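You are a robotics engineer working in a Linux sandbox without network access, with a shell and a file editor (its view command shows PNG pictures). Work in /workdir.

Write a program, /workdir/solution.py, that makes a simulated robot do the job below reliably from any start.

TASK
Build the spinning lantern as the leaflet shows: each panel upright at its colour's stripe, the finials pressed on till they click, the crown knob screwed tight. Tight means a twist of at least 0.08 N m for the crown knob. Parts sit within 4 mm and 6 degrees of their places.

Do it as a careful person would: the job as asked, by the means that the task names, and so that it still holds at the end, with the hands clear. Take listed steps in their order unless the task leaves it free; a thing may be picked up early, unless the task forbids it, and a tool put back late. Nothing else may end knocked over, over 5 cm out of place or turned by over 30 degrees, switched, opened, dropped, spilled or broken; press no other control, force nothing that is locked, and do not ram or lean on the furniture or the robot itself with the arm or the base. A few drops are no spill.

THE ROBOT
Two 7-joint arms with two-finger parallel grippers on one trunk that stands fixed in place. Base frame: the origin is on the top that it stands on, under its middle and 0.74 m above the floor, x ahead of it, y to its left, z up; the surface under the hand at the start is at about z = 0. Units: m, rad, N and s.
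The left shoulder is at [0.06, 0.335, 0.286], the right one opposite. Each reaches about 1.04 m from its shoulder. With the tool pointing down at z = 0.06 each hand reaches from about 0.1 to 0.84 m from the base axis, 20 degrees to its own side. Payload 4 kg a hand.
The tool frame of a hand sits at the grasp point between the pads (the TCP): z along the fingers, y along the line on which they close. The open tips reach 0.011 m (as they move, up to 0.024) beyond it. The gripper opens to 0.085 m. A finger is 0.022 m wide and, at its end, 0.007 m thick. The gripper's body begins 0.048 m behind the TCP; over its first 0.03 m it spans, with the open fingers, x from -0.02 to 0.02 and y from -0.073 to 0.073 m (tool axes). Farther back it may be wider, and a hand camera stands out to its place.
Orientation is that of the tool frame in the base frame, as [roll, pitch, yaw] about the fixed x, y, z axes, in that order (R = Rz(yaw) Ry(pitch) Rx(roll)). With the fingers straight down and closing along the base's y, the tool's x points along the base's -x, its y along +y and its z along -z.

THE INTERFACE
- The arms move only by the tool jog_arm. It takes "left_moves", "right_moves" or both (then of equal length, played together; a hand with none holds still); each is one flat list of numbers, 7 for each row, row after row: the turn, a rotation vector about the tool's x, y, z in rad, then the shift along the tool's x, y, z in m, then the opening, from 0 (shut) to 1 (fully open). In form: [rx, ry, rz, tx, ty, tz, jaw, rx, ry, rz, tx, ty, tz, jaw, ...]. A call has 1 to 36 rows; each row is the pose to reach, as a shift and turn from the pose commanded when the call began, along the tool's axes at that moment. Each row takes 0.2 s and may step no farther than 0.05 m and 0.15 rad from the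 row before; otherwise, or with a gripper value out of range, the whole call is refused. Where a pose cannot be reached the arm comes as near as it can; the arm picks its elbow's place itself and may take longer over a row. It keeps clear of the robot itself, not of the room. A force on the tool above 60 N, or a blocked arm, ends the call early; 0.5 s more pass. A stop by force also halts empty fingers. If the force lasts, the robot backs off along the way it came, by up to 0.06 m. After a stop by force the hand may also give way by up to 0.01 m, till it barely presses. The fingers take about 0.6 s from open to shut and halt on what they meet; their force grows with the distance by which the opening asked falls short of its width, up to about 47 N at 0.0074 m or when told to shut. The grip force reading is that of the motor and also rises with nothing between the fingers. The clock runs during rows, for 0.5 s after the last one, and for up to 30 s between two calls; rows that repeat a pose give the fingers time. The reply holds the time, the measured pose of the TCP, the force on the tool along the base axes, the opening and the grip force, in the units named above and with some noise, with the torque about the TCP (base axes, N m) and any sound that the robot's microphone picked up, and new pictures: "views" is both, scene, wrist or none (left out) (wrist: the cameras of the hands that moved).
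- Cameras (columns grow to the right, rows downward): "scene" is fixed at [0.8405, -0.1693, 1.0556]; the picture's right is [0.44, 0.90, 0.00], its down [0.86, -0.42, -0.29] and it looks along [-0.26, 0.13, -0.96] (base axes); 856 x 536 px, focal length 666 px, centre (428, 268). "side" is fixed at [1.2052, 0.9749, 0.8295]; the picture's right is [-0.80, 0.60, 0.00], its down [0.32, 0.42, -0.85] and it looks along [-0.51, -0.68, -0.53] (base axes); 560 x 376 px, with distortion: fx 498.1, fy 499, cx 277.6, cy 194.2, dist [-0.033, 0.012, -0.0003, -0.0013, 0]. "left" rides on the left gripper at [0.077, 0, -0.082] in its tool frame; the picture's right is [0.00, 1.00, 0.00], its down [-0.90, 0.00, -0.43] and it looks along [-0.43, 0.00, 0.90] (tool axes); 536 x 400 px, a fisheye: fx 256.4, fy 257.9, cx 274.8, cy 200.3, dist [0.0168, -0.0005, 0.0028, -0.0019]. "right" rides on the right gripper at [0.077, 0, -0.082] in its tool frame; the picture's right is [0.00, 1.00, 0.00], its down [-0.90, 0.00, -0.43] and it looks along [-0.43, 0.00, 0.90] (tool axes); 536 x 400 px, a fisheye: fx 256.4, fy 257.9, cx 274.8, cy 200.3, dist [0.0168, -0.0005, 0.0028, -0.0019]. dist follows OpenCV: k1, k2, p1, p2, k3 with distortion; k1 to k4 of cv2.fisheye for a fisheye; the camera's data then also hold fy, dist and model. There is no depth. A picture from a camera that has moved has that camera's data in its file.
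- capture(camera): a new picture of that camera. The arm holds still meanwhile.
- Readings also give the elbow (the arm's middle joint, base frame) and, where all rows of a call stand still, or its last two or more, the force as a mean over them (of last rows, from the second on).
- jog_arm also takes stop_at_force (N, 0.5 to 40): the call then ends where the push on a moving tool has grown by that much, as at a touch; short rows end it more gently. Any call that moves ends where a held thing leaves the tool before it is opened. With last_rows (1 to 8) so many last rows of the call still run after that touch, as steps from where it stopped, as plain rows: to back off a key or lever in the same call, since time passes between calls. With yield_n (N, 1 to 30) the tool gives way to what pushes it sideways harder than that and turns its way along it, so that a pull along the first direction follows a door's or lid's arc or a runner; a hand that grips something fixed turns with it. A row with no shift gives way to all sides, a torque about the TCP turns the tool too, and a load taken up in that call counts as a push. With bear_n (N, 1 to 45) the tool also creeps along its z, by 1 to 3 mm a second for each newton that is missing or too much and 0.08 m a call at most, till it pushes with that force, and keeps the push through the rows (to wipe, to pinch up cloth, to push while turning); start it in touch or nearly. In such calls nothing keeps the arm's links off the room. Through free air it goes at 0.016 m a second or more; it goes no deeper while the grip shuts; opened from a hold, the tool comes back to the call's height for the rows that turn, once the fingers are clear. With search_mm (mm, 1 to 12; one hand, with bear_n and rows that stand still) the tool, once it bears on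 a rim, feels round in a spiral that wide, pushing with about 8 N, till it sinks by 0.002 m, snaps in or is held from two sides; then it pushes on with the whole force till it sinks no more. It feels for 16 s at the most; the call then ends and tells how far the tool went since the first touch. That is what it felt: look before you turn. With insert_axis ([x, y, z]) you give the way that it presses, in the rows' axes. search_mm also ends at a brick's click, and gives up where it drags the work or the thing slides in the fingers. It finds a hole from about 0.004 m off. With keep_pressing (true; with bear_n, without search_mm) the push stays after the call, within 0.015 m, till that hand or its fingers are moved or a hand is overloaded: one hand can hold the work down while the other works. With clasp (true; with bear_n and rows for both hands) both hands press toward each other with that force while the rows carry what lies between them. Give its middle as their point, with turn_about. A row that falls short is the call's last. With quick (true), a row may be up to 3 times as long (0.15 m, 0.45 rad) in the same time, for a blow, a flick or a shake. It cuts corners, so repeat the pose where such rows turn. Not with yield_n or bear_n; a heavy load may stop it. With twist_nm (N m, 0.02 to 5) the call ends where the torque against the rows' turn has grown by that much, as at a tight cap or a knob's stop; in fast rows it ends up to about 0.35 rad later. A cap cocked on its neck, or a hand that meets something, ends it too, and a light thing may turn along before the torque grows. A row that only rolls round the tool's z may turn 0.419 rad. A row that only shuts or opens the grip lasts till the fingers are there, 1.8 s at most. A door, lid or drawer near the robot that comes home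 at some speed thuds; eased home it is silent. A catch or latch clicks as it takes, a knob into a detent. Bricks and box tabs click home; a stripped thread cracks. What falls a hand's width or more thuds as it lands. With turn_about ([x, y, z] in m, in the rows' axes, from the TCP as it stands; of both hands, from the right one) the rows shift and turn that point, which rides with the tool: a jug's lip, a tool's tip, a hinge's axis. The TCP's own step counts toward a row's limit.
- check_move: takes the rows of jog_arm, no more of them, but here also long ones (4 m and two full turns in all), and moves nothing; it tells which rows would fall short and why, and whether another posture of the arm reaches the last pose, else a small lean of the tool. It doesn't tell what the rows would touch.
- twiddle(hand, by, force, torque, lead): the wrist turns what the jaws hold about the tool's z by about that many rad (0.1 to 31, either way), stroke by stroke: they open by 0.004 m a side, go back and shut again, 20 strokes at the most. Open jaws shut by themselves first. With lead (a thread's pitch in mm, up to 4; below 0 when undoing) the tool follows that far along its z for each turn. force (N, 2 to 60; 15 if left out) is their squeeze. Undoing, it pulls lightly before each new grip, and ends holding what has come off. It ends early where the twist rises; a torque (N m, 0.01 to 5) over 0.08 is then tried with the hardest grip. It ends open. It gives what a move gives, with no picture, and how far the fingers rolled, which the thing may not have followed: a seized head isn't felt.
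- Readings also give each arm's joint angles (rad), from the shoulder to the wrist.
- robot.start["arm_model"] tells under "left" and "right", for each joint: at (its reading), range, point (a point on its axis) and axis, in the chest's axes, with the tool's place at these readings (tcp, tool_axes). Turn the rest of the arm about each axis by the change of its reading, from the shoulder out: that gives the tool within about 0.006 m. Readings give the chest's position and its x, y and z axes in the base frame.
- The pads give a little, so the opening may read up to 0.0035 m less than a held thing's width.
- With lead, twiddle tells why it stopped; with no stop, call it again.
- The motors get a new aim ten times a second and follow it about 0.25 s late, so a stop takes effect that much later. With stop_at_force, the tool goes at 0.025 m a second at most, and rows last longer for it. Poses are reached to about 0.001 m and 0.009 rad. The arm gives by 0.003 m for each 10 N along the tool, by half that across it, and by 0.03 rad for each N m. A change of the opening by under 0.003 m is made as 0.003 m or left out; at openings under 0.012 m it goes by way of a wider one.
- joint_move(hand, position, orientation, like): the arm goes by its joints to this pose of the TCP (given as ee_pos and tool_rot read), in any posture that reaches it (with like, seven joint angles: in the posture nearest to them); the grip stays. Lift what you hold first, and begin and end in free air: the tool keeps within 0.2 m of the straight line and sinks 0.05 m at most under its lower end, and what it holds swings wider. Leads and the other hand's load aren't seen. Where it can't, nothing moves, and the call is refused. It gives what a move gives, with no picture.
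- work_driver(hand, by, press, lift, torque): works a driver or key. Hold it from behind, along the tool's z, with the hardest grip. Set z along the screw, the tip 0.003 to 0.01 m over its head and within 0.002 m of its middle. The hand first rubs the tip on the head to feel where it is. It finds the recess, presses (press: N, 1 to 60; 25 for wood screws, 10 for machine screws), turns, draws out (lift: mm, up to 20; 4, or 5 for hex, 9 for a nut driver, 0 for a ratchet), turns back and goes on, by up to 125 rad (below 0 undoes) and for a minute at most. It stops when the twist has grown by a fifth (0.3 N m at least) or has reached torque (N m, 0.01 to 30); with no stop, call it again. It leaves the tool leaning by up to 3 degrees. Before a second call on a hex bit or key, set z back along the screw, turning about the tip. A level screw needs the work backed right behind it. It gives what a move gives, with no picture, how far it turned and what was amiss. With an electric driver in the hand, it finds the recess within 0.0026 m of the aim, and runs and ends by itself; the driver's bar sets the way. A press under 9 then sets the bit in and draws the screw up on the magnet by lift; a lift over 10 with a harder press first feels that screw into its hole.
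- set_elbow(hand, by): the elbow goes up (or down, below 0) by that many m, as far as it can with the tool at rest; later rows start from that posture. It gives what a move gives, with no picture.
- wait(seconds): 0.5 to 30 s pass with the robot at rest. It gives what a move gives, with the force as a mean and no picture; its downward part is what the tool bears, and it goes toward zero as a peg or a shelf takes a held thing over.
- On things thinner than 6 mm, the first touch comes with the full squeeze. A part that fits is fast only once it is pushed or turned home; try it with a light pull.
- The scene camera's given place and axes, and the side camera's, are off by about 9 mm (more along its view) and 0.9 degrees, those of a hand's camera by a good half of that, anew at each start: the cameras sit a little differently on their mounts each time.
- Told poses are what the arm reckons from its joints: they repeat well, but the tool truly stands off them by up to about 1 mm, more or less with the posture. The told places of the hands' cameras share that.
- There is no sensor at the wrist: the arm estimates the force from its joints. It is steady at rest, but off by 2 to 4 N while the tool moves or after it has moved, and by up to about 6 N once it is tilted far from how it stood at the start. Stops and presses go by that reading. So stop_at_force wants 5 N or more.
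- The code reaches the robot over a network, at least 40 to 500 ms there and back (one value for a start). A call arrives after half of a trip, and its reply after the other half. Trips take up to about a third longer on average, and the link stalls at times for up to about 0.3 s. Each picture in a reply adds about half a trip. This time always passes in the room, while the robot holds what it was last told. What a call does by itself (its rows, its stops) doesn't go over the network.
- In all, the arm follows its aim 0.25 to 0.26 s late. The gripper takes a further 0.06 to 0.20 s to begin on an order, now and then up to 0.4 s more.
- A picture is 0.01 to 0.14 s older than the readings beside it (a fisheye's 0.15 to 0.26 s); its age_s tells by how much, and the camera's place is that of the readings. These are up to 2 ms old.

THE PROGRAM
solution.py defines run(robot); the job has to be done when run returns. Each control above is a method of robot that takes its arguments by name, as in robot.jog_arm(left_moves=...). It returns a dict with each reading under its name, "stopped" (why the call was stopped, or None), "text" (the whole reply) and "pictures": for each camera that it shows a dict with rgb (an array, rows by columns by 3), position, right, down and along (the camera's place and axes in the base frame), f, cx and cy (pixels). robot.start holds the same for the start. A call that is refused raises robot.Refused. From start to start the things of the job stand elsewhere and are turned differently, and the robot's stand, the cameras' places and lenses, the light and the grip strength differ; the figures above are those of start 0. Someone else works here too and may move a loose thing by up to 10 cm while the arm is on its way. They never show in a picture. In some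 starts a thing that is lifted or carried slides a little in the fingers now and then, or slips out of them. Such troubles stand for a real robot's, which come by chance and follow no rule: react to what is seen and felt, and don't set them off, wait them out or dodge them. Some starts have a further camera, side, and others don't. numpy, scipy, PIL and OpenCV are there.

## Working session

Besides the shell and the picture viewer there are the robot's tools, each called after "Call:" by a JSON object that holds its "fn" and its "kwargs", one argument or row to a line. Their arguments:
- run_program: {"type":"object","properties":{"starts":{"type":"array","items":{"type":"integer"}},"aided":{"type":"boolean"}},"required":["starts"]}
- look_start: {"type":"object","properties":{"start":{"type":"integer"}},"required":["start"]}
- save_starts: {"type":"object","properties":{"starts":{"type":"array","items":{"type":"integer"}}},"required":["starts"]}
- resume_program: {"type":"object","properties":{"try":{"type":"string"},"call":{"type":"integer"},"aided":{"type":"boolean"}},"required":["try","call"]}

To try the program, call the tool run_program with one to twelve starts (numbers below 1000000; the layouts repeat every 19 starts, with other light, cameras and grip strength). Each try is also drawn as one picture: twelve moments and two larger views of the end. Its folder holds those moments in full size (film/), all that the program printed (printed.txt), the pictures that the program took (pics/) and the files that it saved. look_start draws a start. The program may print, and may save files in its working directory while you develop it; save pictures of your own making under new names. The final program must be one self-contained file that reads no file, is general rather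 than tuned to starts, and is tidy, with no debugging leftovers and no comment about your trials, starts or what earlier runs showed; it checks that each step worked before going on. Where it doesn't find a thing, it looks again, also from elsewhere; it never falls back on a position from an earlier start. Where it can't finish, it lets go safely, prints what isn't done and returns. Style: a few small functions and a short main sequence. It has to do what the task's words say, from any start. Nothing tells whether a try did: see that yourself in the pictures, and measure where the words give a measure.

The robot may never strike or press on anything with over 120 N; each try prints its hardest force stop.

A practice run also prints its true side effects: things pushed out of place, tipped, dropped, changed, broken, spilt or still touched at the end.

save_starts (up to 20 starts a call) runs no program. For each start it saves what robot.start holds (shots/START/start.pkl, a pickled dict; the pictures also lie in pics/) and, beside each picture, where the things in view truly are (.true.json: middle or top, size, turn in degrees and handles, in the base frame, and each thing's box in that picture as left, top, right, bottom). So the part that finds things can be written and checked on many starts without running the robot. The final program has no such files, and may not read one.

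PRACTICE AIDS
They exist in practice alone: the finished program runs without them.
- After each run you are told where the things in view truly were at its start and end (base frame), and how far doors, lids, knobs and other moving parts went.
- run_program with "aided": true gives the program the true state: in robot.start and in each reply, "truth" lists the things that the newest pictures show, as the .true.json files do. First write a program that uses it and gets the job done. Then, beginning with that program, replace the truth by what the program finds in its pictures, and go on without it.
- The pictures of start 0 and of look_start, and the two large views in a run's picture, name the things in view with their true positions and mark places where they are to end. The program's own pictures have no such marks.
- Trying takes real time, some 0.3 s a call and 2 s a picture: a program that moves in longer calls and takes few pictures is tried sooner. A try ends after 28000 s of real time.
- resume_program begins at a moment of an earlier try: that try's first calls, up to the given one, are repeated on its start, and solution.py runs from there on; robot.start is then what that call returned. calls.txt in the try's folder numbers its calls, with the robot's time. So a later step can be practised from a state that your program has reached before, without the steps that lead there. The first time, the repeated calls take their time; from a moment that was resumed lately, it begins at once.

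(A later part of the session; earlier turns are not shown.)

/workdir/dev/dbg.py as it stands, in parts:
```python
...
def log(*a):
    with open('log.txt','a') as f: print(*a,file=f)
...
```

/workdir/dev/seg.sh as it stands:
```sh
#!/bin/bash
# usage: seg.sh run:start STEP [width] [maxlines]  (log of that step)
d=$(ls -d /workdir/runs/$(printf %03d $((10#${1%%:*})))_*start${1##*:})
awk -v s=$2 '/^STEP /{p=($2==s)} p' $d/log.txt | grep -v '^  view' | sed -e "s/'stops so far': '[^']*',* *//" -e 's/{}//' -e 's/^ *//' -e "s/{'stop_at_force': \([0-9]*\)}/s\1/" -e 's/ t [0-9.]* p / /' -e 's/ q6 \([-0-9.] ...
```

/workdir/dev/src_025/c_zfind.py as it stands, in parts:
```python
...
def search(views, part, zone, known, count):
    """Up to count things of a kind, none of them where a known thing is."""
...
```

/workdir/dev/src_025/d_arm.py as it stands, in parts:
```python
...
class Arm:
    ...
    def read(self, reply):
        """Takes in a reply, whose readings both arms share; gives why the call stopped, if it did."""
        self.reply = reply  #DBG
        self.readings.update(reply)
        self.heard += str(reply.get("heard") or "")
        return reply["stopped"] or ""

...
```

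```bash
cd /workdir; cat > /tmp/k2.py <<'E'
import glob,re,collections
C=collections.defaultdict(list)
for d in sorted(glob.glob('/workdir/runs/016_*')+glob.glob('/workdir/runs/025_*')):
    for seg in open(d+'/log.txt').read().split('STEP ')[1:]:
        name=re.match(r'\d+ (.*?) call',seg)[1]
        if 'panel' in name: name='panel'
        hs=[float(x) for x in re.findall(r'\n   height (\S+)',seg)]
        C[name].append((d[-11:],hs,re.findall(r'now height (\S+)',seg)))
for n,L in C.items():
    print(n,len(L),'multi:',[(d[:3]+':'+d[-2:],h,c) for d,h,c in L if c])
E
python3 /tmp/k2.py | cut -c1-1200; sed -n 100,125p src/d_arm.py; dev/seg.sh 25:77 18 220 70
```

```text
tea light 48 multi: [('016:52', [5.6, -1.0], ['5.5']), ('016:55', [4.9, -1.3], ['5.1']), ('025:78', [6.6, 0.2], ['6.3'])]
spindle 23 multi: [('016:58', [18.4, 0.4], ['18.0'])]
drum 23 multi: [('016:53', [55.0, -1.0], ['54.9']), ('025:64', [54.7, 54.5, 54.7, -1.3], ['54.7', '54.4', '54.6'])]
vane wheel 23 multi: []
post 92 multi: []
panel 92 multi: [('016:52', [3.9], ['-0.3']), ('016:59', [10.3, -1.0], ['8.1']), ('025:64', [3.5], ['1.9'])]
roof frame 22 multi: []
finial 88 multi: []
crown knob 21 multi: [('016:47', [4.6, 4.7, 1.0], ['4.8', '4.9']), ('016:53', [3.6, 3.5, 3.8, 3.3, 3.8, 3.3, 4.1, 3.9, 4.4, 4.0, 4.2, 0.4], ['3.7', '3.7', '3.9', '3.4', '3.8', '3.3', '4.0', '4.0', '4.4', '4.0', '4.1']), ('025:61', [4.1, 4.1, 3.3, 4.1, -0.5], ['4.4', '4.5', '4.1', '3.9']), ('025:63', [4.3, 4.5, 4.3, 4.7, 0.6], ['4.8', '4.8', '3.9', '4.2']), ('025:77', [4.4, 3.7, 3.5], ['4.5', '3.3', '2.0'])]
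        stopped = bool(reason) or np.linalg.norm(miss[:3]) > 12 * MM or np.linalg.norm(miss[3:]) > 4 * DEG
        if "row's line" in reason:
            line = [pose for first, last in zip([self.aim] + poses, poses) for pose in self.path(first, last, 0.3 * MM)]
            self.aim = min(line, key=lambda pose: np.linalg.norm((pose - self.pose)[:3, 3]))
        else:
            self.aim = self.pose if stopped else poses[-1]
        st(self, 'play%d %s' % (len(poses), {k: v for k, v in options.items() if k != 'insert_axis'} or ''), stopped and not reason)  #DBG
        return stopped

    def path(self, start, goal, step):
        """Poses along a straight line, with the wrist turning the way that stays within its travel."""
        change = np.subtract(self.posture(upright(goal)), self.posture(upright(start)))
        yaw = change[1] + change[3]
        lean = to_six(inv(start) @ turn(z=-yaw) @ goal)[3:]
        line = goal[:3, 3] - start[:3, 3]
        count = int(max(np.linalg.norm(line) / step, (abs(yaw) + np.linalg.norm(lean)) / 0.145)) + 1
        poses = []
        for part in np.arange(1, count + 1) / count:
            poses.append(turn(z=yaw * part) @ start @ turn(*lean * part))
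            poses[-1][:3, 3] = start[:3, 3] + line * part
        return poses

    def through(self, goals, step):
        """Poses from the aim through the goals, with a pause at each."""
        return [pose for start, goal in zip([self.aim, *goals], goals) for pose in self.path(start, goal, step) + [goal]]

STEP 18 crown knob call 418 cpu 89 wall 1675
PICK crown knob left cost 0.01 grip [0.0 -0.0 27.0 | -180.0 0.0 0.0] open 38 own 0.0 hold [0.0 -0.0 27.0 | -180.0 0.0 0.0] at [619.8 404.5 8.1 | 0.2 0.1 2.8] goal [541.8 108.7 161.5 | -0.0 0.0 -27.5]
l #419 play15  [0.6199 0.404  0.0976] gap 0.0379 0.0 F [-0.1  0.2 -1.1] q 1.0 0.3 -0.20  
fit sight crown knob v103 sup 0.92/52 d [0.6 -0.1 0.0 | -0.0 -0.0 1.3] at [620.5 404.4 8.1 | 0.2 0.1 4.1]
fit both crown knob v103 sup 0.80/154 d [0.4 0.0 -0.3 | 0.1 -0.1 2.3] at [620.2 404.5 7.7 | 0.3 0.0 5.0]
l #421 play2  [0.6208 0.4043 0.0905] gap 0.0379 0.0 F [ 2.4 -1.   1.1] q 1.0 0.3 -0.19  
l #422 play12 s8 [0.6203 0.4046 0.0357] gap 0.0379 0.1 F [ 1.4 -0.1  0.3] q 0.9 0.3 -0.19  
l #423 play1  [0.6203 0.4046 0.0354] gap 0.026 25.1 F [ 1.5 -0.2  0.3] q 0.9 0.3 -0.19  
l #424 play8  [0.6208 0.4045 0.0896] gap 0.026 24.7 F [ 1.   0.5 -2.8] q 1.0 0.2 -0.19  
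l #425 play35  [0.5108 0.1247 0.2206] gap 0.026 24.9 F [ 1.  -1.1 -0.6] q 1.2 0.1 -0.07  
fit lantern plinth v104 sup 0.47/869 d [0.5 0.0 0.2 | 0.0 -0.0 0.0] at [542.1 108.2 -0.3 | -0.0 -0.0 -57.5]
fit load crown knob v104 sup 0.73/54 d [-0.4 -0.8 -0.1 | -0.1 1.0 0.0] at [510.0 124.2 193.1 | 0.1 1.1 -27.3]
in hand change [-0.2 0.7 0.1 | -0.1 -1.0 -0.0] first 0.71
fit host roof frame v104 sup 0.55/545 d [-0.2 0.2 -0.5 | 0.4 -0.0 -0.2] at [540.6 107.1 135.6 | 0.4 -0.2 -57.8]
offsets [[-0.1, 0.1, -0.5]]
l #427 play7  [0.5416 0.1086 0.2094] gap 0.026 24.8 F [ 0.9 -0.9 -0.6] q 1.2 0.1 -0.07  
l #428 play12 s8 [0.5426 0.1093 0.1936] gap 0.026 24.8 F [ 0.1 -0.7 -0.6] q 1.1 0.1 -0.09 TOUCH row 10 {'stopped in row 10 (left hand)': "the force on the tool changed by as much as was asked; the commanded pose now lies
height 4.4 lateral [0.231  0.4217]
fit lantern plinth v105 sup 0.52/802 d [-0.1 0.6 0.0 | 0.0 0.0 0.1] at [542.5 108.6 -0.2 | -0.0 -0.0 -57.4]
fit load crown knob v105 sup 0.72/54 d [-0.1 -0.1 0.1 | -0.1 0.4 -0.0] at [542.3 108.7 166.3 | 0.0 0.2 -27.6]
in hand change [-0.0 0.0 -0.1 | -0.1 -0.4 0.0] first 0.68
! caught; now height 4.5
l #430 play4  [0.5417 0.1095 0.2094] gap 0.026 25.1 F [-0.2 -0.1 -1.3] q 1.2 0.1 -0.09  
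l #431 play7  [0.5107 0.1259 0.2215] gap 0.026 24.1 F [ 1.1 -0.6 -2.1] q 1.1 0.1 -0.07  
fit lantern plinth v106 sup 0.48/862 d [0.2 -0.8 -0.1 | -0.0 0.0 -0.1] at [542.0 108.0 -0.4 | -0.0 -0.0 -57.4]
fit load crown knob v106 sup 0.77/54 d [-0.3 0.1 -0.5 | 0.0 0.6 -0.0] at [510.2 125.5 193.7 | 0.2 0.8 -27.6]
in hand change [-0.1 -0.1 0.5 | 0.0 -0.6 0.0] first 0.75
fit host roof frame v106 sup 0.56/539 d [-0.3 0.2 -0.5 | 0.2 -0.2 -0.2] at [540.5 107.0 135.5 | 0.1 -0.3 -57.7]
offsets [[-0.1, 0.4, -0.5]]
l #433 play7  [0.542  0.1089 0.2095] gap 0.026 24.9 F [-0.4 -0.4 -0.5] q 1.1 0.1 -0.08  
l #434 play12 s8 [0.5417 0.1091 0.1931] gap 0.026 25.3 F [ 0.5 -1.2 -1.4] q 1.1 0.1 -0.08 TOUCH row 10 {'stopped in row 10 (left hand)': "the force on the tool changed by as much as was asked; the commanded pose now lies
height 3.7 lateral [-0.4606  0.4665]
fit lantern plinth v107 sup 0.50/757 d [-0.1 0.4 0.1 | 0.0 0.0 0.1] at [542.3 108.3 -0.3 | 0.0 0.0 -57.4]
fit load crown knob v107 sup 0.70/55 d [-0.3 -0.1 -0.3 | -0.1 0.6 -0.0] at [541.3 108.6 165.0 | 0.2 0.6 -27.6]
in hand change [-0.1 0.1 0.3 | -0.1 -0.6 0.0] first 0.67
! caught; now height 3.3
l #436 play4  [0.5419 0.1092 0.2105] gap 0.026 24.2 F [ 1.8  0.7 -1.9] q 1.1 0.1 -0.08  
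l #437 play7  [0.5113 0.1252 0.2216] gap 0.026 24.6 F [ 0.2 -0.2 -0.3] q 1.1 0.1 -0.06  
fit lantern plinth v108 sup 0.47/848 d [0.1 -0.4 -0.1 | -0.0 -0.0 -0.1] at [542.0 108.0 -0.4 | -0.0 -0.0 -57.4]
fit load crown knob v108 sup 0.78/53 d [-0.0 0.1 0.1 | 0.0 0.1 -0.0] at [511.1 124.7 193.6 | 0.3 0.3 -27.6]
in hand change [0.0 -0.1 -0.1 | 0.0 -0.1 0.0] first 0.75
fit host roof frame v108 sup 0.54/528 d [-0.1 0.2 -0.5 | 0.4 -0.1 -0.2] at [540.6 106.9 135.5 | 0.3 -0.3 -57.6]
offsets [[-0.1, 0.2, -0.5]]
l #439 play7  [0.5433 0.109  0.2096] gap 0.026 24.3 F [ 1.8 -0.1 -0.1] q 1.1 0.1 -0.07  
l #440 play12 s8 [0.5443 0.1091 0.1931] gap 0.026 24.6 F [ 0.3 -0.8 -0.5] q 1.1 0.1 -0.07 TOUCH row 10 {'stopped in row 10 (left hand)': "the force on the tool changed by as much as was asked; the commanded pose now lies
height 3.5 lateral [2.1943 0.4075]
fit lantern plinth v109 sup 0.49/767 d [0.4 0.5 0.2 | 0.0 0.0 0.2] at [542.6 108.0 -0.1 | 0.0 0.0 -57.2]
fit load crown knob v109 sup 0.65/53 d [-0.5 0.1 -1.2 | -0.0 1.2 -0.0] at [543.9 108.7 163.9 | 0.0 1.1 -27.4]
in hand change [-0.2 -0.1 1.2 | -0.0 -1.2 0.0] first 0.59
! caught; now height 2.0
l #442 twiddle [0.5432 0.1087 0.1922] gap 0.0 33.6 F [ 0.2 -0.5  0.5] q 1.1 0.2 -0.00 the grip shut on nothing {'heard': 'thud', 'fingers rolled': 3.316, 'strokes': 2}
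TEXT heard: thud | fingers rolled: 3.316 | strokes: 2 | stopped: the grip shut on nothing [-0.04, 0.04, 0.1]
l #443 play1  [0.5432 0.1087 0.1921] gap 0.0368 0.1 F [ 0.2 -0.5  0.5] q 1.1 0.2 -0.00  
l #444 play6  [0.5434 0.1085 0.2502] gap 0.0368 0.0 F [ 0.5  0.2 -1.1] q 1.2 0.2 -0.00  
fit lantern plinth v110 sup 0.50/705 d [-0.1 -0.2 0.0 | -0.0 -0.0 -0.4] at [542.4 108.0 -0.1 | -0.0 0.0 -57.7]
fit placed crown knob v110 sup 0.28/53 d [0.5 -0.0 -0.3 | -0.0 0.1 0.0] at [542.9 107.5 161.6 | 0.0 0.1 -57.2]
l #446 play5  [0.5124 0.0691 0.2603] gap 0.0368 0.1 F [ 0.3 -0.4  0. ] q 1.3 0.1 0.01  
fit lantern plinth v111 sup 0.52/742 d [-0.1 -0.1 -0.1 | 0.0 0.0 -0.3] at [542.3 108.0 -0.2 | 0.0 0.0 -57.9]
fit placed crown knob v111 sup 0.17/50 d [0.7 -0.5 -0.5 | 0.3 0.2 -0.0] at [542.6 107.1 161.4 | 0.4 0.1 -57.3]
l #448 play6  [0.5736 0.1484 0.2695] gap 0.0368 0.1 F [ 0.6 -1.4  0.2] q 1.4 0.3 -0.00  
fit lantern plinth v112 sup 0.48/835 d [-0.1 -0.2 -0.0 | -0.0 -0.0 0.7] at [542.1 107.9 -0.2 | -0.0 0.0 -57.3]
fit placed crown knob v112 sup 0.18/48 d [-0.5 1.0 -0.3 | -0.3 -0.2 0.0] at [543.2 108.9 161.6 | -0.4 0.0 -57.2]
! not confirmed
l #450 play10  [0.4835 0.0581 0.2098] gap 0.0368 0.0 F [ 0.3 -0.6  0.1] q 1.2 -0.5 -0.06  
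l #452 play6  [0.4826 0.1589 0.2099] gap 0.0368 0.2 F [ 2.6 -0.3 -0.3] q 1.1 -0.3 -0.07  
l #454 play8  [0.5632 0.1084 0.2279] gap 0.0368 0.1 F [1.4 0.4 0.7] q 1.3 -0.3 -0.10  
l #456 play9  [0.6404 0.2198 0.2195] gap 0.0368 0.2 F [ 0.7 -1.2  0.2] q 1.4 -0.1 -0.11  
l #458 play7  [0.4999 0.2204 0.2205] gap 0.0368 0.0 F [2.  0.2 0.2] q 1.1 -0.2 -0.07  
l #460 play8  [0.5001 0.4403 0.2197] gap 0.0368 0.1 F [ 1.4 -2.  -1. ] q 1.1 0.4 -0.09  
l #462 play7  [0.6404 0.4401 0.2195] gap 0.0368 0.0 F [ 1.2 -0.4 -1. ] q 1.4 0.3 -0.16  
```

```bash
cd /workdir; cat > /tmp/k3.py <<'E'
import glob,re,sys,numpy as np
np.set_printoptions(precision=2,suppress=True)
rows=[]
for d in sorted(glob.glob('/workdir/runs/016_*')+glob.glob('/workdir/runs/025_*')):
    L=open(d+'/log.txt').read().split('STEP 18')
    if len(L)<2: continue
    at=lambda l: np.array([float(x) for x in re.search(r'at \[(.*)\]',l)[1].replace('|',' ').split()])
    for l in L[1].split('\n'):
        if 'fit lantern' in l: lan=at(l); lsup=float(re.search(r'sup ([0-9.]+)',l)[1])
        if 'fit host' in l: ho=at(l); pl=lan; ps=lsup
        if l.startswith('   height'):
            h=float(l.split()[1]); lat=np.array([float(x) for x in l.split('[')[1].rstrip(']').split()])
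            top=ho[:2]+ np.array([ho[4],-ho[3]])*np.pi/180*30
            print(d[-11:],'sup',ps,'roof-plinth',top-pl[:2],'lat',lat,'rel',lat-(top-pl[:2]),'r %.2f'%np.linalg.norm(lat-(top-pl[:2])),'HOME' if h<2.2 else '')
E
python3 /tmp/k3.py
```

```text
016_start47 sup 0.55 roof-plinth [0.3 1.3] lat [-0.24 -0.33] rel [-0.54 -1.63] r 1.72 
016_start47 sup 0.55 roof-plinth [0.3 1.3] lat [-0.54 -0.58] rel [-0.84 -1.88] r 2.05 
016_start47 sup 0.56 roof-plinth [0.3 1.3] lat [ 0.88 -0.55] rel [ 0.59 -1.85] r 1.94 HOME
016_start48 sup 0.56 roof-plinth [ 0.95 -0.19] lat [ 0.38 -0.13] rel [-0.57  0.06] r 0.57 HOME
016_start49 sup 0.59 roof-plinth [0.31 0.15] lat [ 0.71 -0.6 ] rel [ 0.41 -0.75] r 0.85 HOME
016_start50 sup 0.52 roof-plinth [-0.05  0.35] lat [0.53 0.34] rel [ 0.58 -0.01] r 0.58 HOME
016_start52 sup 0.52 roof-plinth [0.05 0.81] lat [ 0.05 -0.48] rel [ 0.01 -1.29] r 1.29 HOME
016_start53 sup 0.54 roof-plinth [ 0.21 -1.76] lat [0.11 0.32] rel [-0.1   2.08] r 2.09 
016_start53 sup 0.54 roof-plinth [ 0.16 -1.87] lat [0.1  0.57] rel [-0.05  2.44] r 2.44 
016_start53 sup 0.54 roof-plinth [ 0.1  -1.76] lat [1.51 0.18] rel [1.4  1.94] r 2.40 
016_start53 sup 0.55 roof-plinth [ 0.16 -1.71] lat [-1.34 -0.47] rel [-1.5   1.25] r 1.95 
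016_start53 sup 0.52 roof-plinth [ 0.21 -1.76] lat [-0.45  2.51] rel [-0.66  4.28] r 4.33 
016_start53 sup 0.53 roof-plinth [ 0.06 -1.71] lat [ 0.12 -1.21] rel [0.07 0.5 ] r 0.50 
016_start53 sup 0.52 roof-plinth [ 0.06 -1.71] lat [0.7  0.19] rel [0.64 1.9 ] r 2.01 
016_start53 sup 0.51 roof-plinth [ 0.36 -1.81] lat [0.67 0.58] rel [0.31 2.4 ] r 2.42 
016_start53 sup 0.52 roof-plinth [ 0.16 -1.66] lat [ 2.77 -0.24] rel [2.61 1.42] r 2.97 
016_start53 sup 0.53 roof-plinth [ 0.16 -1.66] lat [-1.37 -0.19] rel [-1.53  1.47] r 2.13 
016_start53 sup 0.53 roof-plinth [ 0.21 -1.76] lat [0.36 2.26] rel [0.15 4.03] r 4.03 
016_start53 sup 0.53 roof-plinth [ 0.1  -1.76] lat [ 0.37 -1.27] rel [0.27 0.49] r 0.56 HOME
016_start54 sup 0.57 roof-plinth [-0.15  0.35] lat [-0.01  0.2 ] rel [ 0.14 -0.16] r 0.21 HOME
016_start58 sup 0.58 roof-plinth [-0.3  -0.56] lat [ 0.18 -0.52] rel [0.47 0.04] r 0.48 HOME
016_start59 sup 0.61 roof-plinth [-0.45  0.  ] lat [ 0.12 -0.63] rel [ 0.56 -0.63] r 0.85 HOME
025_start57 sup 0.44 roof-plinth [-0.7   1.71] lat [-0.1  -0.09] rel [ 0.6 -1.8] r 1.90 HOME
025_start60 sup 0.53 roof-plinth [-0.35 -0.35] lat [ 0.34 -0.19] rel [0.69 0.17] r 0.71 HOME
025_start61 sup 0.39 roof-plinth [-0.46  2.95] lat [-0.22 -0.34] rel [ 0.24 -3.29] r 3.30 
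025_start61 sup 0.41 roof-plinth [-0.76  2.9 ] lat [-0.31 -1.11] rel [ 0.45 -4.01] r 4.04 
025_start61 sup 0.4 roof-plinth [-0.3   2.85] lat [ 1.81 -0.11] rel [ 2.11 -2.96] r 3.64 
025_start61 sup 0.41 roof-plinth [-0.5  2.8] lat [-1.18 -0.82] rel [-0.68 -3.62] r 3.69 
025_start61 sup 0.38 roof-plinth [-0.15  3.07] lat [0.47 0.57] rel [ 0.62 -2.49] r 2.57 HOME
025_start62 sup 0.57 roof-plinth [0.05 1.1 ] lat [0.86 0.08] rel [ 0.81 -1.01] r 1.30 HOME
025_start63 sup 0.47 roof-plinth [-0.72  2.01] lat [ 0.06 -1.32] rel [ 0.78 -3.33] r 3.42 
025_start63 sup 0.49 roof-plinth [-0.98  2.01] lat [ 0.15 -0.8 ] rel [ 1.13 -2.81] r 3.02 
025_start63 sup 0.46 roof-plinth [-1.08  2.06] lat [ 0.86 -0.92] rel [ 1.94 -2.99] r 3.56 
025_start63 sup 0.47 roof-plinth [-1.03  1.76] lat [-1.39 -1.62] rel [-0.36 -3.38] r 3.40 
025_start63 sup 0.47 roof-plinth [-0.77  1.91] lat [ 1.37 -0.34] rel [ 2.14 -2.25] r 3.10 HOME
025_start64 sup 0.62 roof-plinth [-0.25 -0.05] lat [-0.19 -0.15] rel [ 0.05 -0.11] r 0.12 HOME
025_start65 sup 0.54 roof-plinth [-0.3   0.76] lat [0.44 0.01] rel [ 0.75 -0.74] r 1.05 HOME
025_start66 sup 0.64 roof-plinth [-0.4   0.55] lat [-0.   -0.29] rel [ 0.4  -0.84] r 0.93 HOME
025_start77 sup 0.47 roof-plinth [-1.6  -1.31] lat [0.23 0.42] rel [1.84 1.73] r 2.52 
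025_start77 sup 0.48 roof-plinth [-1.66 -1.05] lat [-0.46  0.47] rel [1.2  1.52] r 1.93 
025_start77 sup 0.47 roof-plinth [-1.56 -1.26] lat [2.19 0.41] rel [3.75 1.66] r 4.10 
025_start78 sup 0.54 roof-plinth [-0.55  0.45] lat [-0.11  0.06] rel [ 0.44 -0.39] r 0.59 HOME
025_start89 sup 0.56 roof-plinth [-0.14  0.45] lat [ 0.64 -0.63] rel [ 0.78 -1.08] r 1.33 HOME
025_start93 sup 0.56 roof-plinth [-1.15 -0.15] lat [ 0.24 -0.25] rel [ 1.39 -0.1 ] r 1.39 HOME
```

```bash
cd /workdir; cat src/c_vision.py; dev/seg.sh 25:61 13 200 70 | grep -v '^[lr] #'
```

```text
# ---------------------------------------------------------------- pictures

GAMMA = 2.2
BLUR = 0.15  # pixels by which all edges of a picture may seem to lie farther in or out


def tint_score(tint, rgb):
    """How much of a tint the colours have; it steps down across an outline of that tint."""
    r, g, b = np.moveaxis(rgb + 12.0, -1, 0)
    if tint == "red":
        return (r - g) / (r + g)
    if tint == "green":
        return (2 * g - r - b) / (2 * g + r + b) * 1.5
    if tint == "blue":
        return (2 * b - r - g) / (2 * b + r + g)
    if tint == "yellow":
        return (np.minimum(r, g) - b) / 255
    if tint == "gold":
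        return (np.minimum(r, g) - b) / (np.minimum(r, g) + b)
    if tint == "white":
        least = np.minimum(np.minimum(r, g), b)
        return 0.6 * least / np.maximum(np.maximum(r, g), b) + 0.3 * np.log(least / 255)
    if tint == "grey":
        return np.minimum(np.minimum(r, g), b) / np.maximum(np.maximum(r, g), b)
    return np.log((r + g + b) / 765) / (2 if tint == "bright" else -2)


class View:
    """A picture with its camera's pose and lens."""

    def __init__(self, picture, pose):
        self.rgb, self.pose = picture["rgb"].astype(np.float32), pose
        self.focal = np.array([picture["f"], picture.get("fy", picture["f"])])
        self.centre = np.array([picture["cx"], picture["cy"]])
        self.fisheye = picture["dist"] if picture.get("model") == "fisheye" else None
        self.hands, self.blockers, self.likeness = [], [], {}

    def behind(self, things):
        """The view, with the hands and these things marked as hiding what is behind them."""
        self.blockers = self.hands + [(thing.part.solids, thing.pose) for thing in things]
        return self

    def project(self, points):
        local = (points - self.pose[:3, 3]) @ self.pose[:3, :3]
        if self.fisheye is None:
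            return local[..., :2] / local[..., 2:] * self.focal + self.centre
        off = np.hypot(local[..., 0], local[..., 1]) + 1e-12
        angle = np.arctan2(off, local[..., 2]).clip(0, 1.45)
        bent = angle * np.polyval(np.r_[self.fisheye[::-1], 1], angle ** 2)
        return local[..., :2] * (bent / off)[..., None] * self.focal + self.centre

    def shows(self, pixels, margin=3):
        height, width = self.rgb.shape[:2]
        inside = np.all((pixels > margin) & (pixels < [width - margin, height - margin]), axis=-1)
        if self.fisheye is not None:
            inside &= np.linalg.norm(pixels - self.centre, axis=-1) < 0.49 * width - margin
        return inside

    def colours(self, pixels):
        pixels = pixels.astype(np.float32)
        return cv2.remap(self.rgb, pixels[..., 0], pixels[..., 1], cv2.INTER_CUBIC, borderMode=cv2.BORDER_REPLICATE).clip(0, 255)


def outline(view, solids, pose):
    """The visible outline of a part: points in its own frame, their tints and their normals in the picture."""
    eye = apply(inv(pose), view.pose[:3, 3])
    pixel = 1 / view.focal[0]
    rims = [(solid, *solid.rim(eye, 2.5 * pixel)) for solid in solids if solid.tint]
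    owner = np.concatenate([[solids.index(solid)] * len(points) for solid, points, _ in rims])
    points, out = (np.vstack([rim[k] for rim in rims]) for k in (1, 2))
    palette = np.array([solid.tint or "" for solid in solids])
    tints = palette[owner]
    rays, depth = unit(points - eye), np.linalg.norm(points - eye, axis=1)
    outer = rays + 2 * pixel * out
    others = owner != np.arange(len(solids))[:, None]
    hidden = np.array([solid.entry(eye, rays) for solid in solids]) < depth - 0.4 * MM
    beside = np.where(others, [solid.entry(eye, outer) - 1e-7 * k for k, solid in enumerate(solids)], np.inf)
    crowded = (beside < depth - 2 * MM) & [solid.distance(points) > 0.2 * MM for solid in solids]
    alike = np.isfinite(beside.min(0)) & (palette[beside.argmin(0)] == tints)
    keep = ~(np.any(others & (hidden | crowded), axis=0) | alike)
    for blockers, where in view.blockers:
        local = inv(where) @ pose
        for solid in blockers:
            for probe in (rays - 2 * pixel * out, outer):
                keep &= solid.entry(apply(local, eye), probe @ local[:3, :3].T) > depth + 2 * MM
    pixels = view.project(apply(pose, points))
    ahead = view.project(apply(pose, points + 0.1 * MM * np.cross(rays, out))) - pixels
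    normals = unit(ahead[:, ::-1] * [1, -1])
    normals *= np.sign(np.sum(normals * (view.project(apply(pose, points + 0.1 * MM * out)) - pixels), 1))[:, None]
    keep &= view.shows(pixels)
    return points[keep], tints[keep], pixels[keep], normals[keep]


def find_edges(view, tints, pixels, normals, reach):
    """For each outline pixel, the offset along its normal to the best edge of its tint, and that edge's weight."""
    offsets = np.arange(-reach - 2.5, reach + 2.75, 0.5)
    line = pixels[:, None] + offsets[:, None] * normals[:, None]
    sideways = normals[:, None, ::-1] * [1, -1]
    colours = sum(view.colours(line + k * sideways) for k in (-1, 0, 1)) / 3
    scores = np.zeros(colours.shape[:2])
    for tint in set(tints):
        scores[tints == tint] = tint_score(tint, colours[tints == tint])
    contrast = scores[:, :-6] - scores[:, 6:]
    contrast[tints == "steel"] = np.abs(contrast[tints == "steel"])
    light = 255 * (colours / 255) ** GAMMA
    step = unit(light[:, :-6] - light[:, 6:])[:, 2:-2]
    rise = light[:, 2:-4] - light[:, 4:-2]
    before, slope, after = (np.sum(rise[:, 2 + k:rise.shape[1] - 2 + k] * step, -1) for k in (-1, 0, 1))
    sharp = np.linalg.norm(colours[:, 4:-6] - colours[:, 6:-4], axis=-1)
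    peak = (slope >= before) & (slope >= after) & (slope > 0)
    weight = np.clip(contrast[:, 2:-2] / 0.12, 0, 1) * np.clip(sharp / 8, 0, 1) * peak
    merit = weight * np.sqrt(np.clip(contrast[:, 2:-2], 0, 0.4)) / (1 + (offsets[5:-5] / reach) ** 2)
    best = np.arange(len(pixels)), merit.argmax(1)
    fine = 0.25 * (after - before)[best] / np.maximum((2 * slope - before - after)[best], 1e-6)
    return offsets[5:-5][best[1]] + fine.clip(-0.25, 0.25), weight[best]


class Fit:
    """A fitted pose, and the share of the outline that the pictures bear out."""

    def __init__(self, pose, support, count):
        self.pose, self.support, self.count = pose, support, count

    def merit(self):
        """The support, less what a short outline may get by chance."""
        return self.support - 1.2 / np.sqrt(self.count + 1)


def settle(views, solids, arrange, freedoms, reaches):
    """Finds the x, kept near 0, for which the outline at the pose arrange(x) lies on the pictures' edges."""
    x = np.zeros(freedoms)
    for reach in reaches:
        found = []
        for view in views:
            points, tints, pixels, normals = outline(view, solids, arrange(x))
            if len(points):
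                offsets, weights = find_edges(view, tints, pixels, normals, reach)
                found.append((view, points, normals, pixels + offsets[:, None] * normals, weights))
        if not found:
            return Fit(arrange(x), 0.0, 0)

        def misfit(pose):
            return np.concatenate([np.sum((v.project(apply(pose, p)) - goal) * n, 1) for v, p, n, goal, _ in found])

        weights = np.concatenate([f[4] for f in found])
        errors = misfit(arrange(x))
        slopes = np.array([misfit(arrange(x + 0.01 * axis)) - errors for axis in np.eye(freedoms)]).T / 0.01
        slopes, step = np.c_[slopes, np.full(len(errors), BLUR)], np.zeros(freedoms + 1)
        for scale in np.geomspace(reach, max(0.15 * reach, 0.4), 6):
            trust = weights / (1 + ((errors + slopes @ step) / scale) ** 2) ** 2 / max(1, 0.25 * reach) ** 2
            step = -np.linalg.solve(slopes.T * trust @ slopes + np.eye(freedoms + 1), slopes.T @ (trust * errors) + np.r_[x, 0])
        x += step[:-1]
    return Fit(arrange(x), float(np.mean(weights / (1 + misfit(arrange(x)) ** 4))), len(weights))


def fit(views, solids, start, slack, reaches=(8, 5, 3, 2, 2), frame=None):
    """Fits a part's pose. slack tells how free it is along (mm) and about (degrees) the axes of frame, by default its own."""
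    frame = start if frame is None else frame
    scale, local = np.asarray(slack) * np.repeat([MM, DEG], 3), inv(frame) @ start
    return settle(views, solids, lambda x: frame @ from_six(x * scale) @ local, 6, reaches)


def fit_camera(views, plinth):
    """Fits the plinth together with the camera's seat on the hand that took the views; gives both."""
    scale = np.r_[4 * MM, 4 * MM, 6 * MM, 0.6 * DEG, 0.6 * DEG, 0.6 * DEG, 10 * MM, 10 * MM, 5 * DEG]

    def arrange(x):
        x = x * scale
        for view in views:
            view.pose = view.tool @ MOUNT @ from_six(x[:6])
        return plinth @ shift(*x[6:8]) @ turn(z=x[8])

    return settle(views, PLINTH.solids, arrange, 9, (14, 12, 8, 6, 4, 3, 2, 2)), inv(views[0].tool) @ views[0].pose
STEP 13 roof frame call 291 cpu 74 wall 1246
PICK roof frame left cost 0.02 grip [0.0 -0.0 33.1 | -173.9 46.6 0.0] open 36 own 0.0 hold [0.0 -0.0 33.1 | -173.9 46.6 0.0] at [490.8 299.3 8.3 | 0.1 0.1 6.6] goal [500.9 1.9 136.7 | 0.0 -0.0 -1.3]
fit sight roof frame v81 sup 0.82/587 d [-0.3 -0.5 -0.5 | 0.3 -0.0 -0.1] at [490.5 298.8 7.8 | 0.4 0.1 6.5]
fit both roof frame v81 sup 0.87/1635 d [-0.2 -0.1 -0.6 | 0.0 0.1 -0.1] at [490.6 299.2 7.7 | 0.1 0.2 6.6]
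fit lantern plinth v82 sup 0.72/568 d [-0.3 0.1 -0.2 | 0.0 -0.0 -0.2] at [501.2 1.8 0.2 | 0.0 -0.0 178.5]
fit lantern plinth v83 sup 0.72/601 d [-0.1 3.2 -0.4 | -0.0 -0.0 -0.2] at [501.3 -1.4 -0.2 | 0.0 -0.0 178.4]
fit load roof frame v82 sup 0.72/862 d [-0.1 -0.5 -0.1 | -0.3 -0.0 0.1] at [471.2 19.1 181.2 | -0.4 -0.4 -1.3]
fit load roof frame v83 sup 0.72/862 d [-0.1 -0.5 -0.1 | -0.3 -0.0 0.1] at [471.2 19.1 181.2 | -0.4 -0.4 -1.3]
in hand change [0.1 0.4 0.1 | -0.2 0.2 -0.1] first 0.71
fit host post v82 sup 0.77/113 d [0.0 -0.1 -0.0 | 0.0 0.0 0.2] at [554.7 -54.5 10.1 | -0.0 0.0 178.7]
fit host post v83 sup 0.77/113 d [0.0 -0.1 -0.0 | 0.0 0.0 0.2] at [554.7 -54.5 10.1 | -0.0 0.0 178.7]
fit host post v82 sup 0.72/83 d [0.0 0.1 -0.0 | -0.2 0.1 0.0] at [558.0 55.2 10.1 | -0.2 -0.3 178.4]
fit host post v83 sup 0.72/83 d [0.0 0.1 -0.0 | -0.2 0.1 0.0] at [558.0 55.2 10.1 | -0.2 -0.3 178.4]
fit host post v82 sup 0.84/87 d [0.1 0.2 0.0 | -0.0 -0.4 -0.1] at [444.9 -51.6 10.3 | 0.6 -0.0 178.4]
fit host post v83 sup 0.84/87 d [0.1 0.2 0.0 | -0.0 -0.4 -0.1] at [444.9 -51.6 10.3 | 0.6 -0.0 178.4]
fit host post v82 sup 0.87/3 d [-0.0 0.0 -0.0 | -0.0 -0.0 -0.1] at [447.7 58.5 10.3 | 0.0 -0.0 178.4]
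fit host post v83 sup 0.87/3 d [-0.0 0.0 -0.0 | -0.0 -0.0 -0.1] at [447.7 58.5 10.3 | 0.0 -0.0 178.4]
offsets [[-0.0, 0.2, -0.0], [-0.3, -0.5, -0.0], [0.9, -0.3, 0.0], [0.0, -0.0, -0.0]]
height -0.3 lateral [ 0.6519 -0.5597]
fit lantern plinth v84 sup 0.31/904 d [0.3 0.9 -0.3 | 0.0 0.0 0.2] at [500.9 1.0 -0.1 | -0.0 -0.0 178.7]
fit lantern plinth v85 sup 0.51/694 d [-0.3 2.9 -0.3 | -0.0 -0.0 -0.2] at [501.5 -1.1 -0.1 | 0.0 -0.0 178.3]
fit placed roof frame v84 sup 0.53/853 d [0.1 0.3 -1.4 | -0.3 -0.4 0.0] at [501.2 1.6 135.1 | 0.7 -0.4 178.5]
fit placed roof frame v85 sup 0.53/853 d [0.1 0.3 -1.4 | -0.3 -0.4 0.0] at [501.2 1.6 135.1 | 0.7 -0.4 178.5]
```

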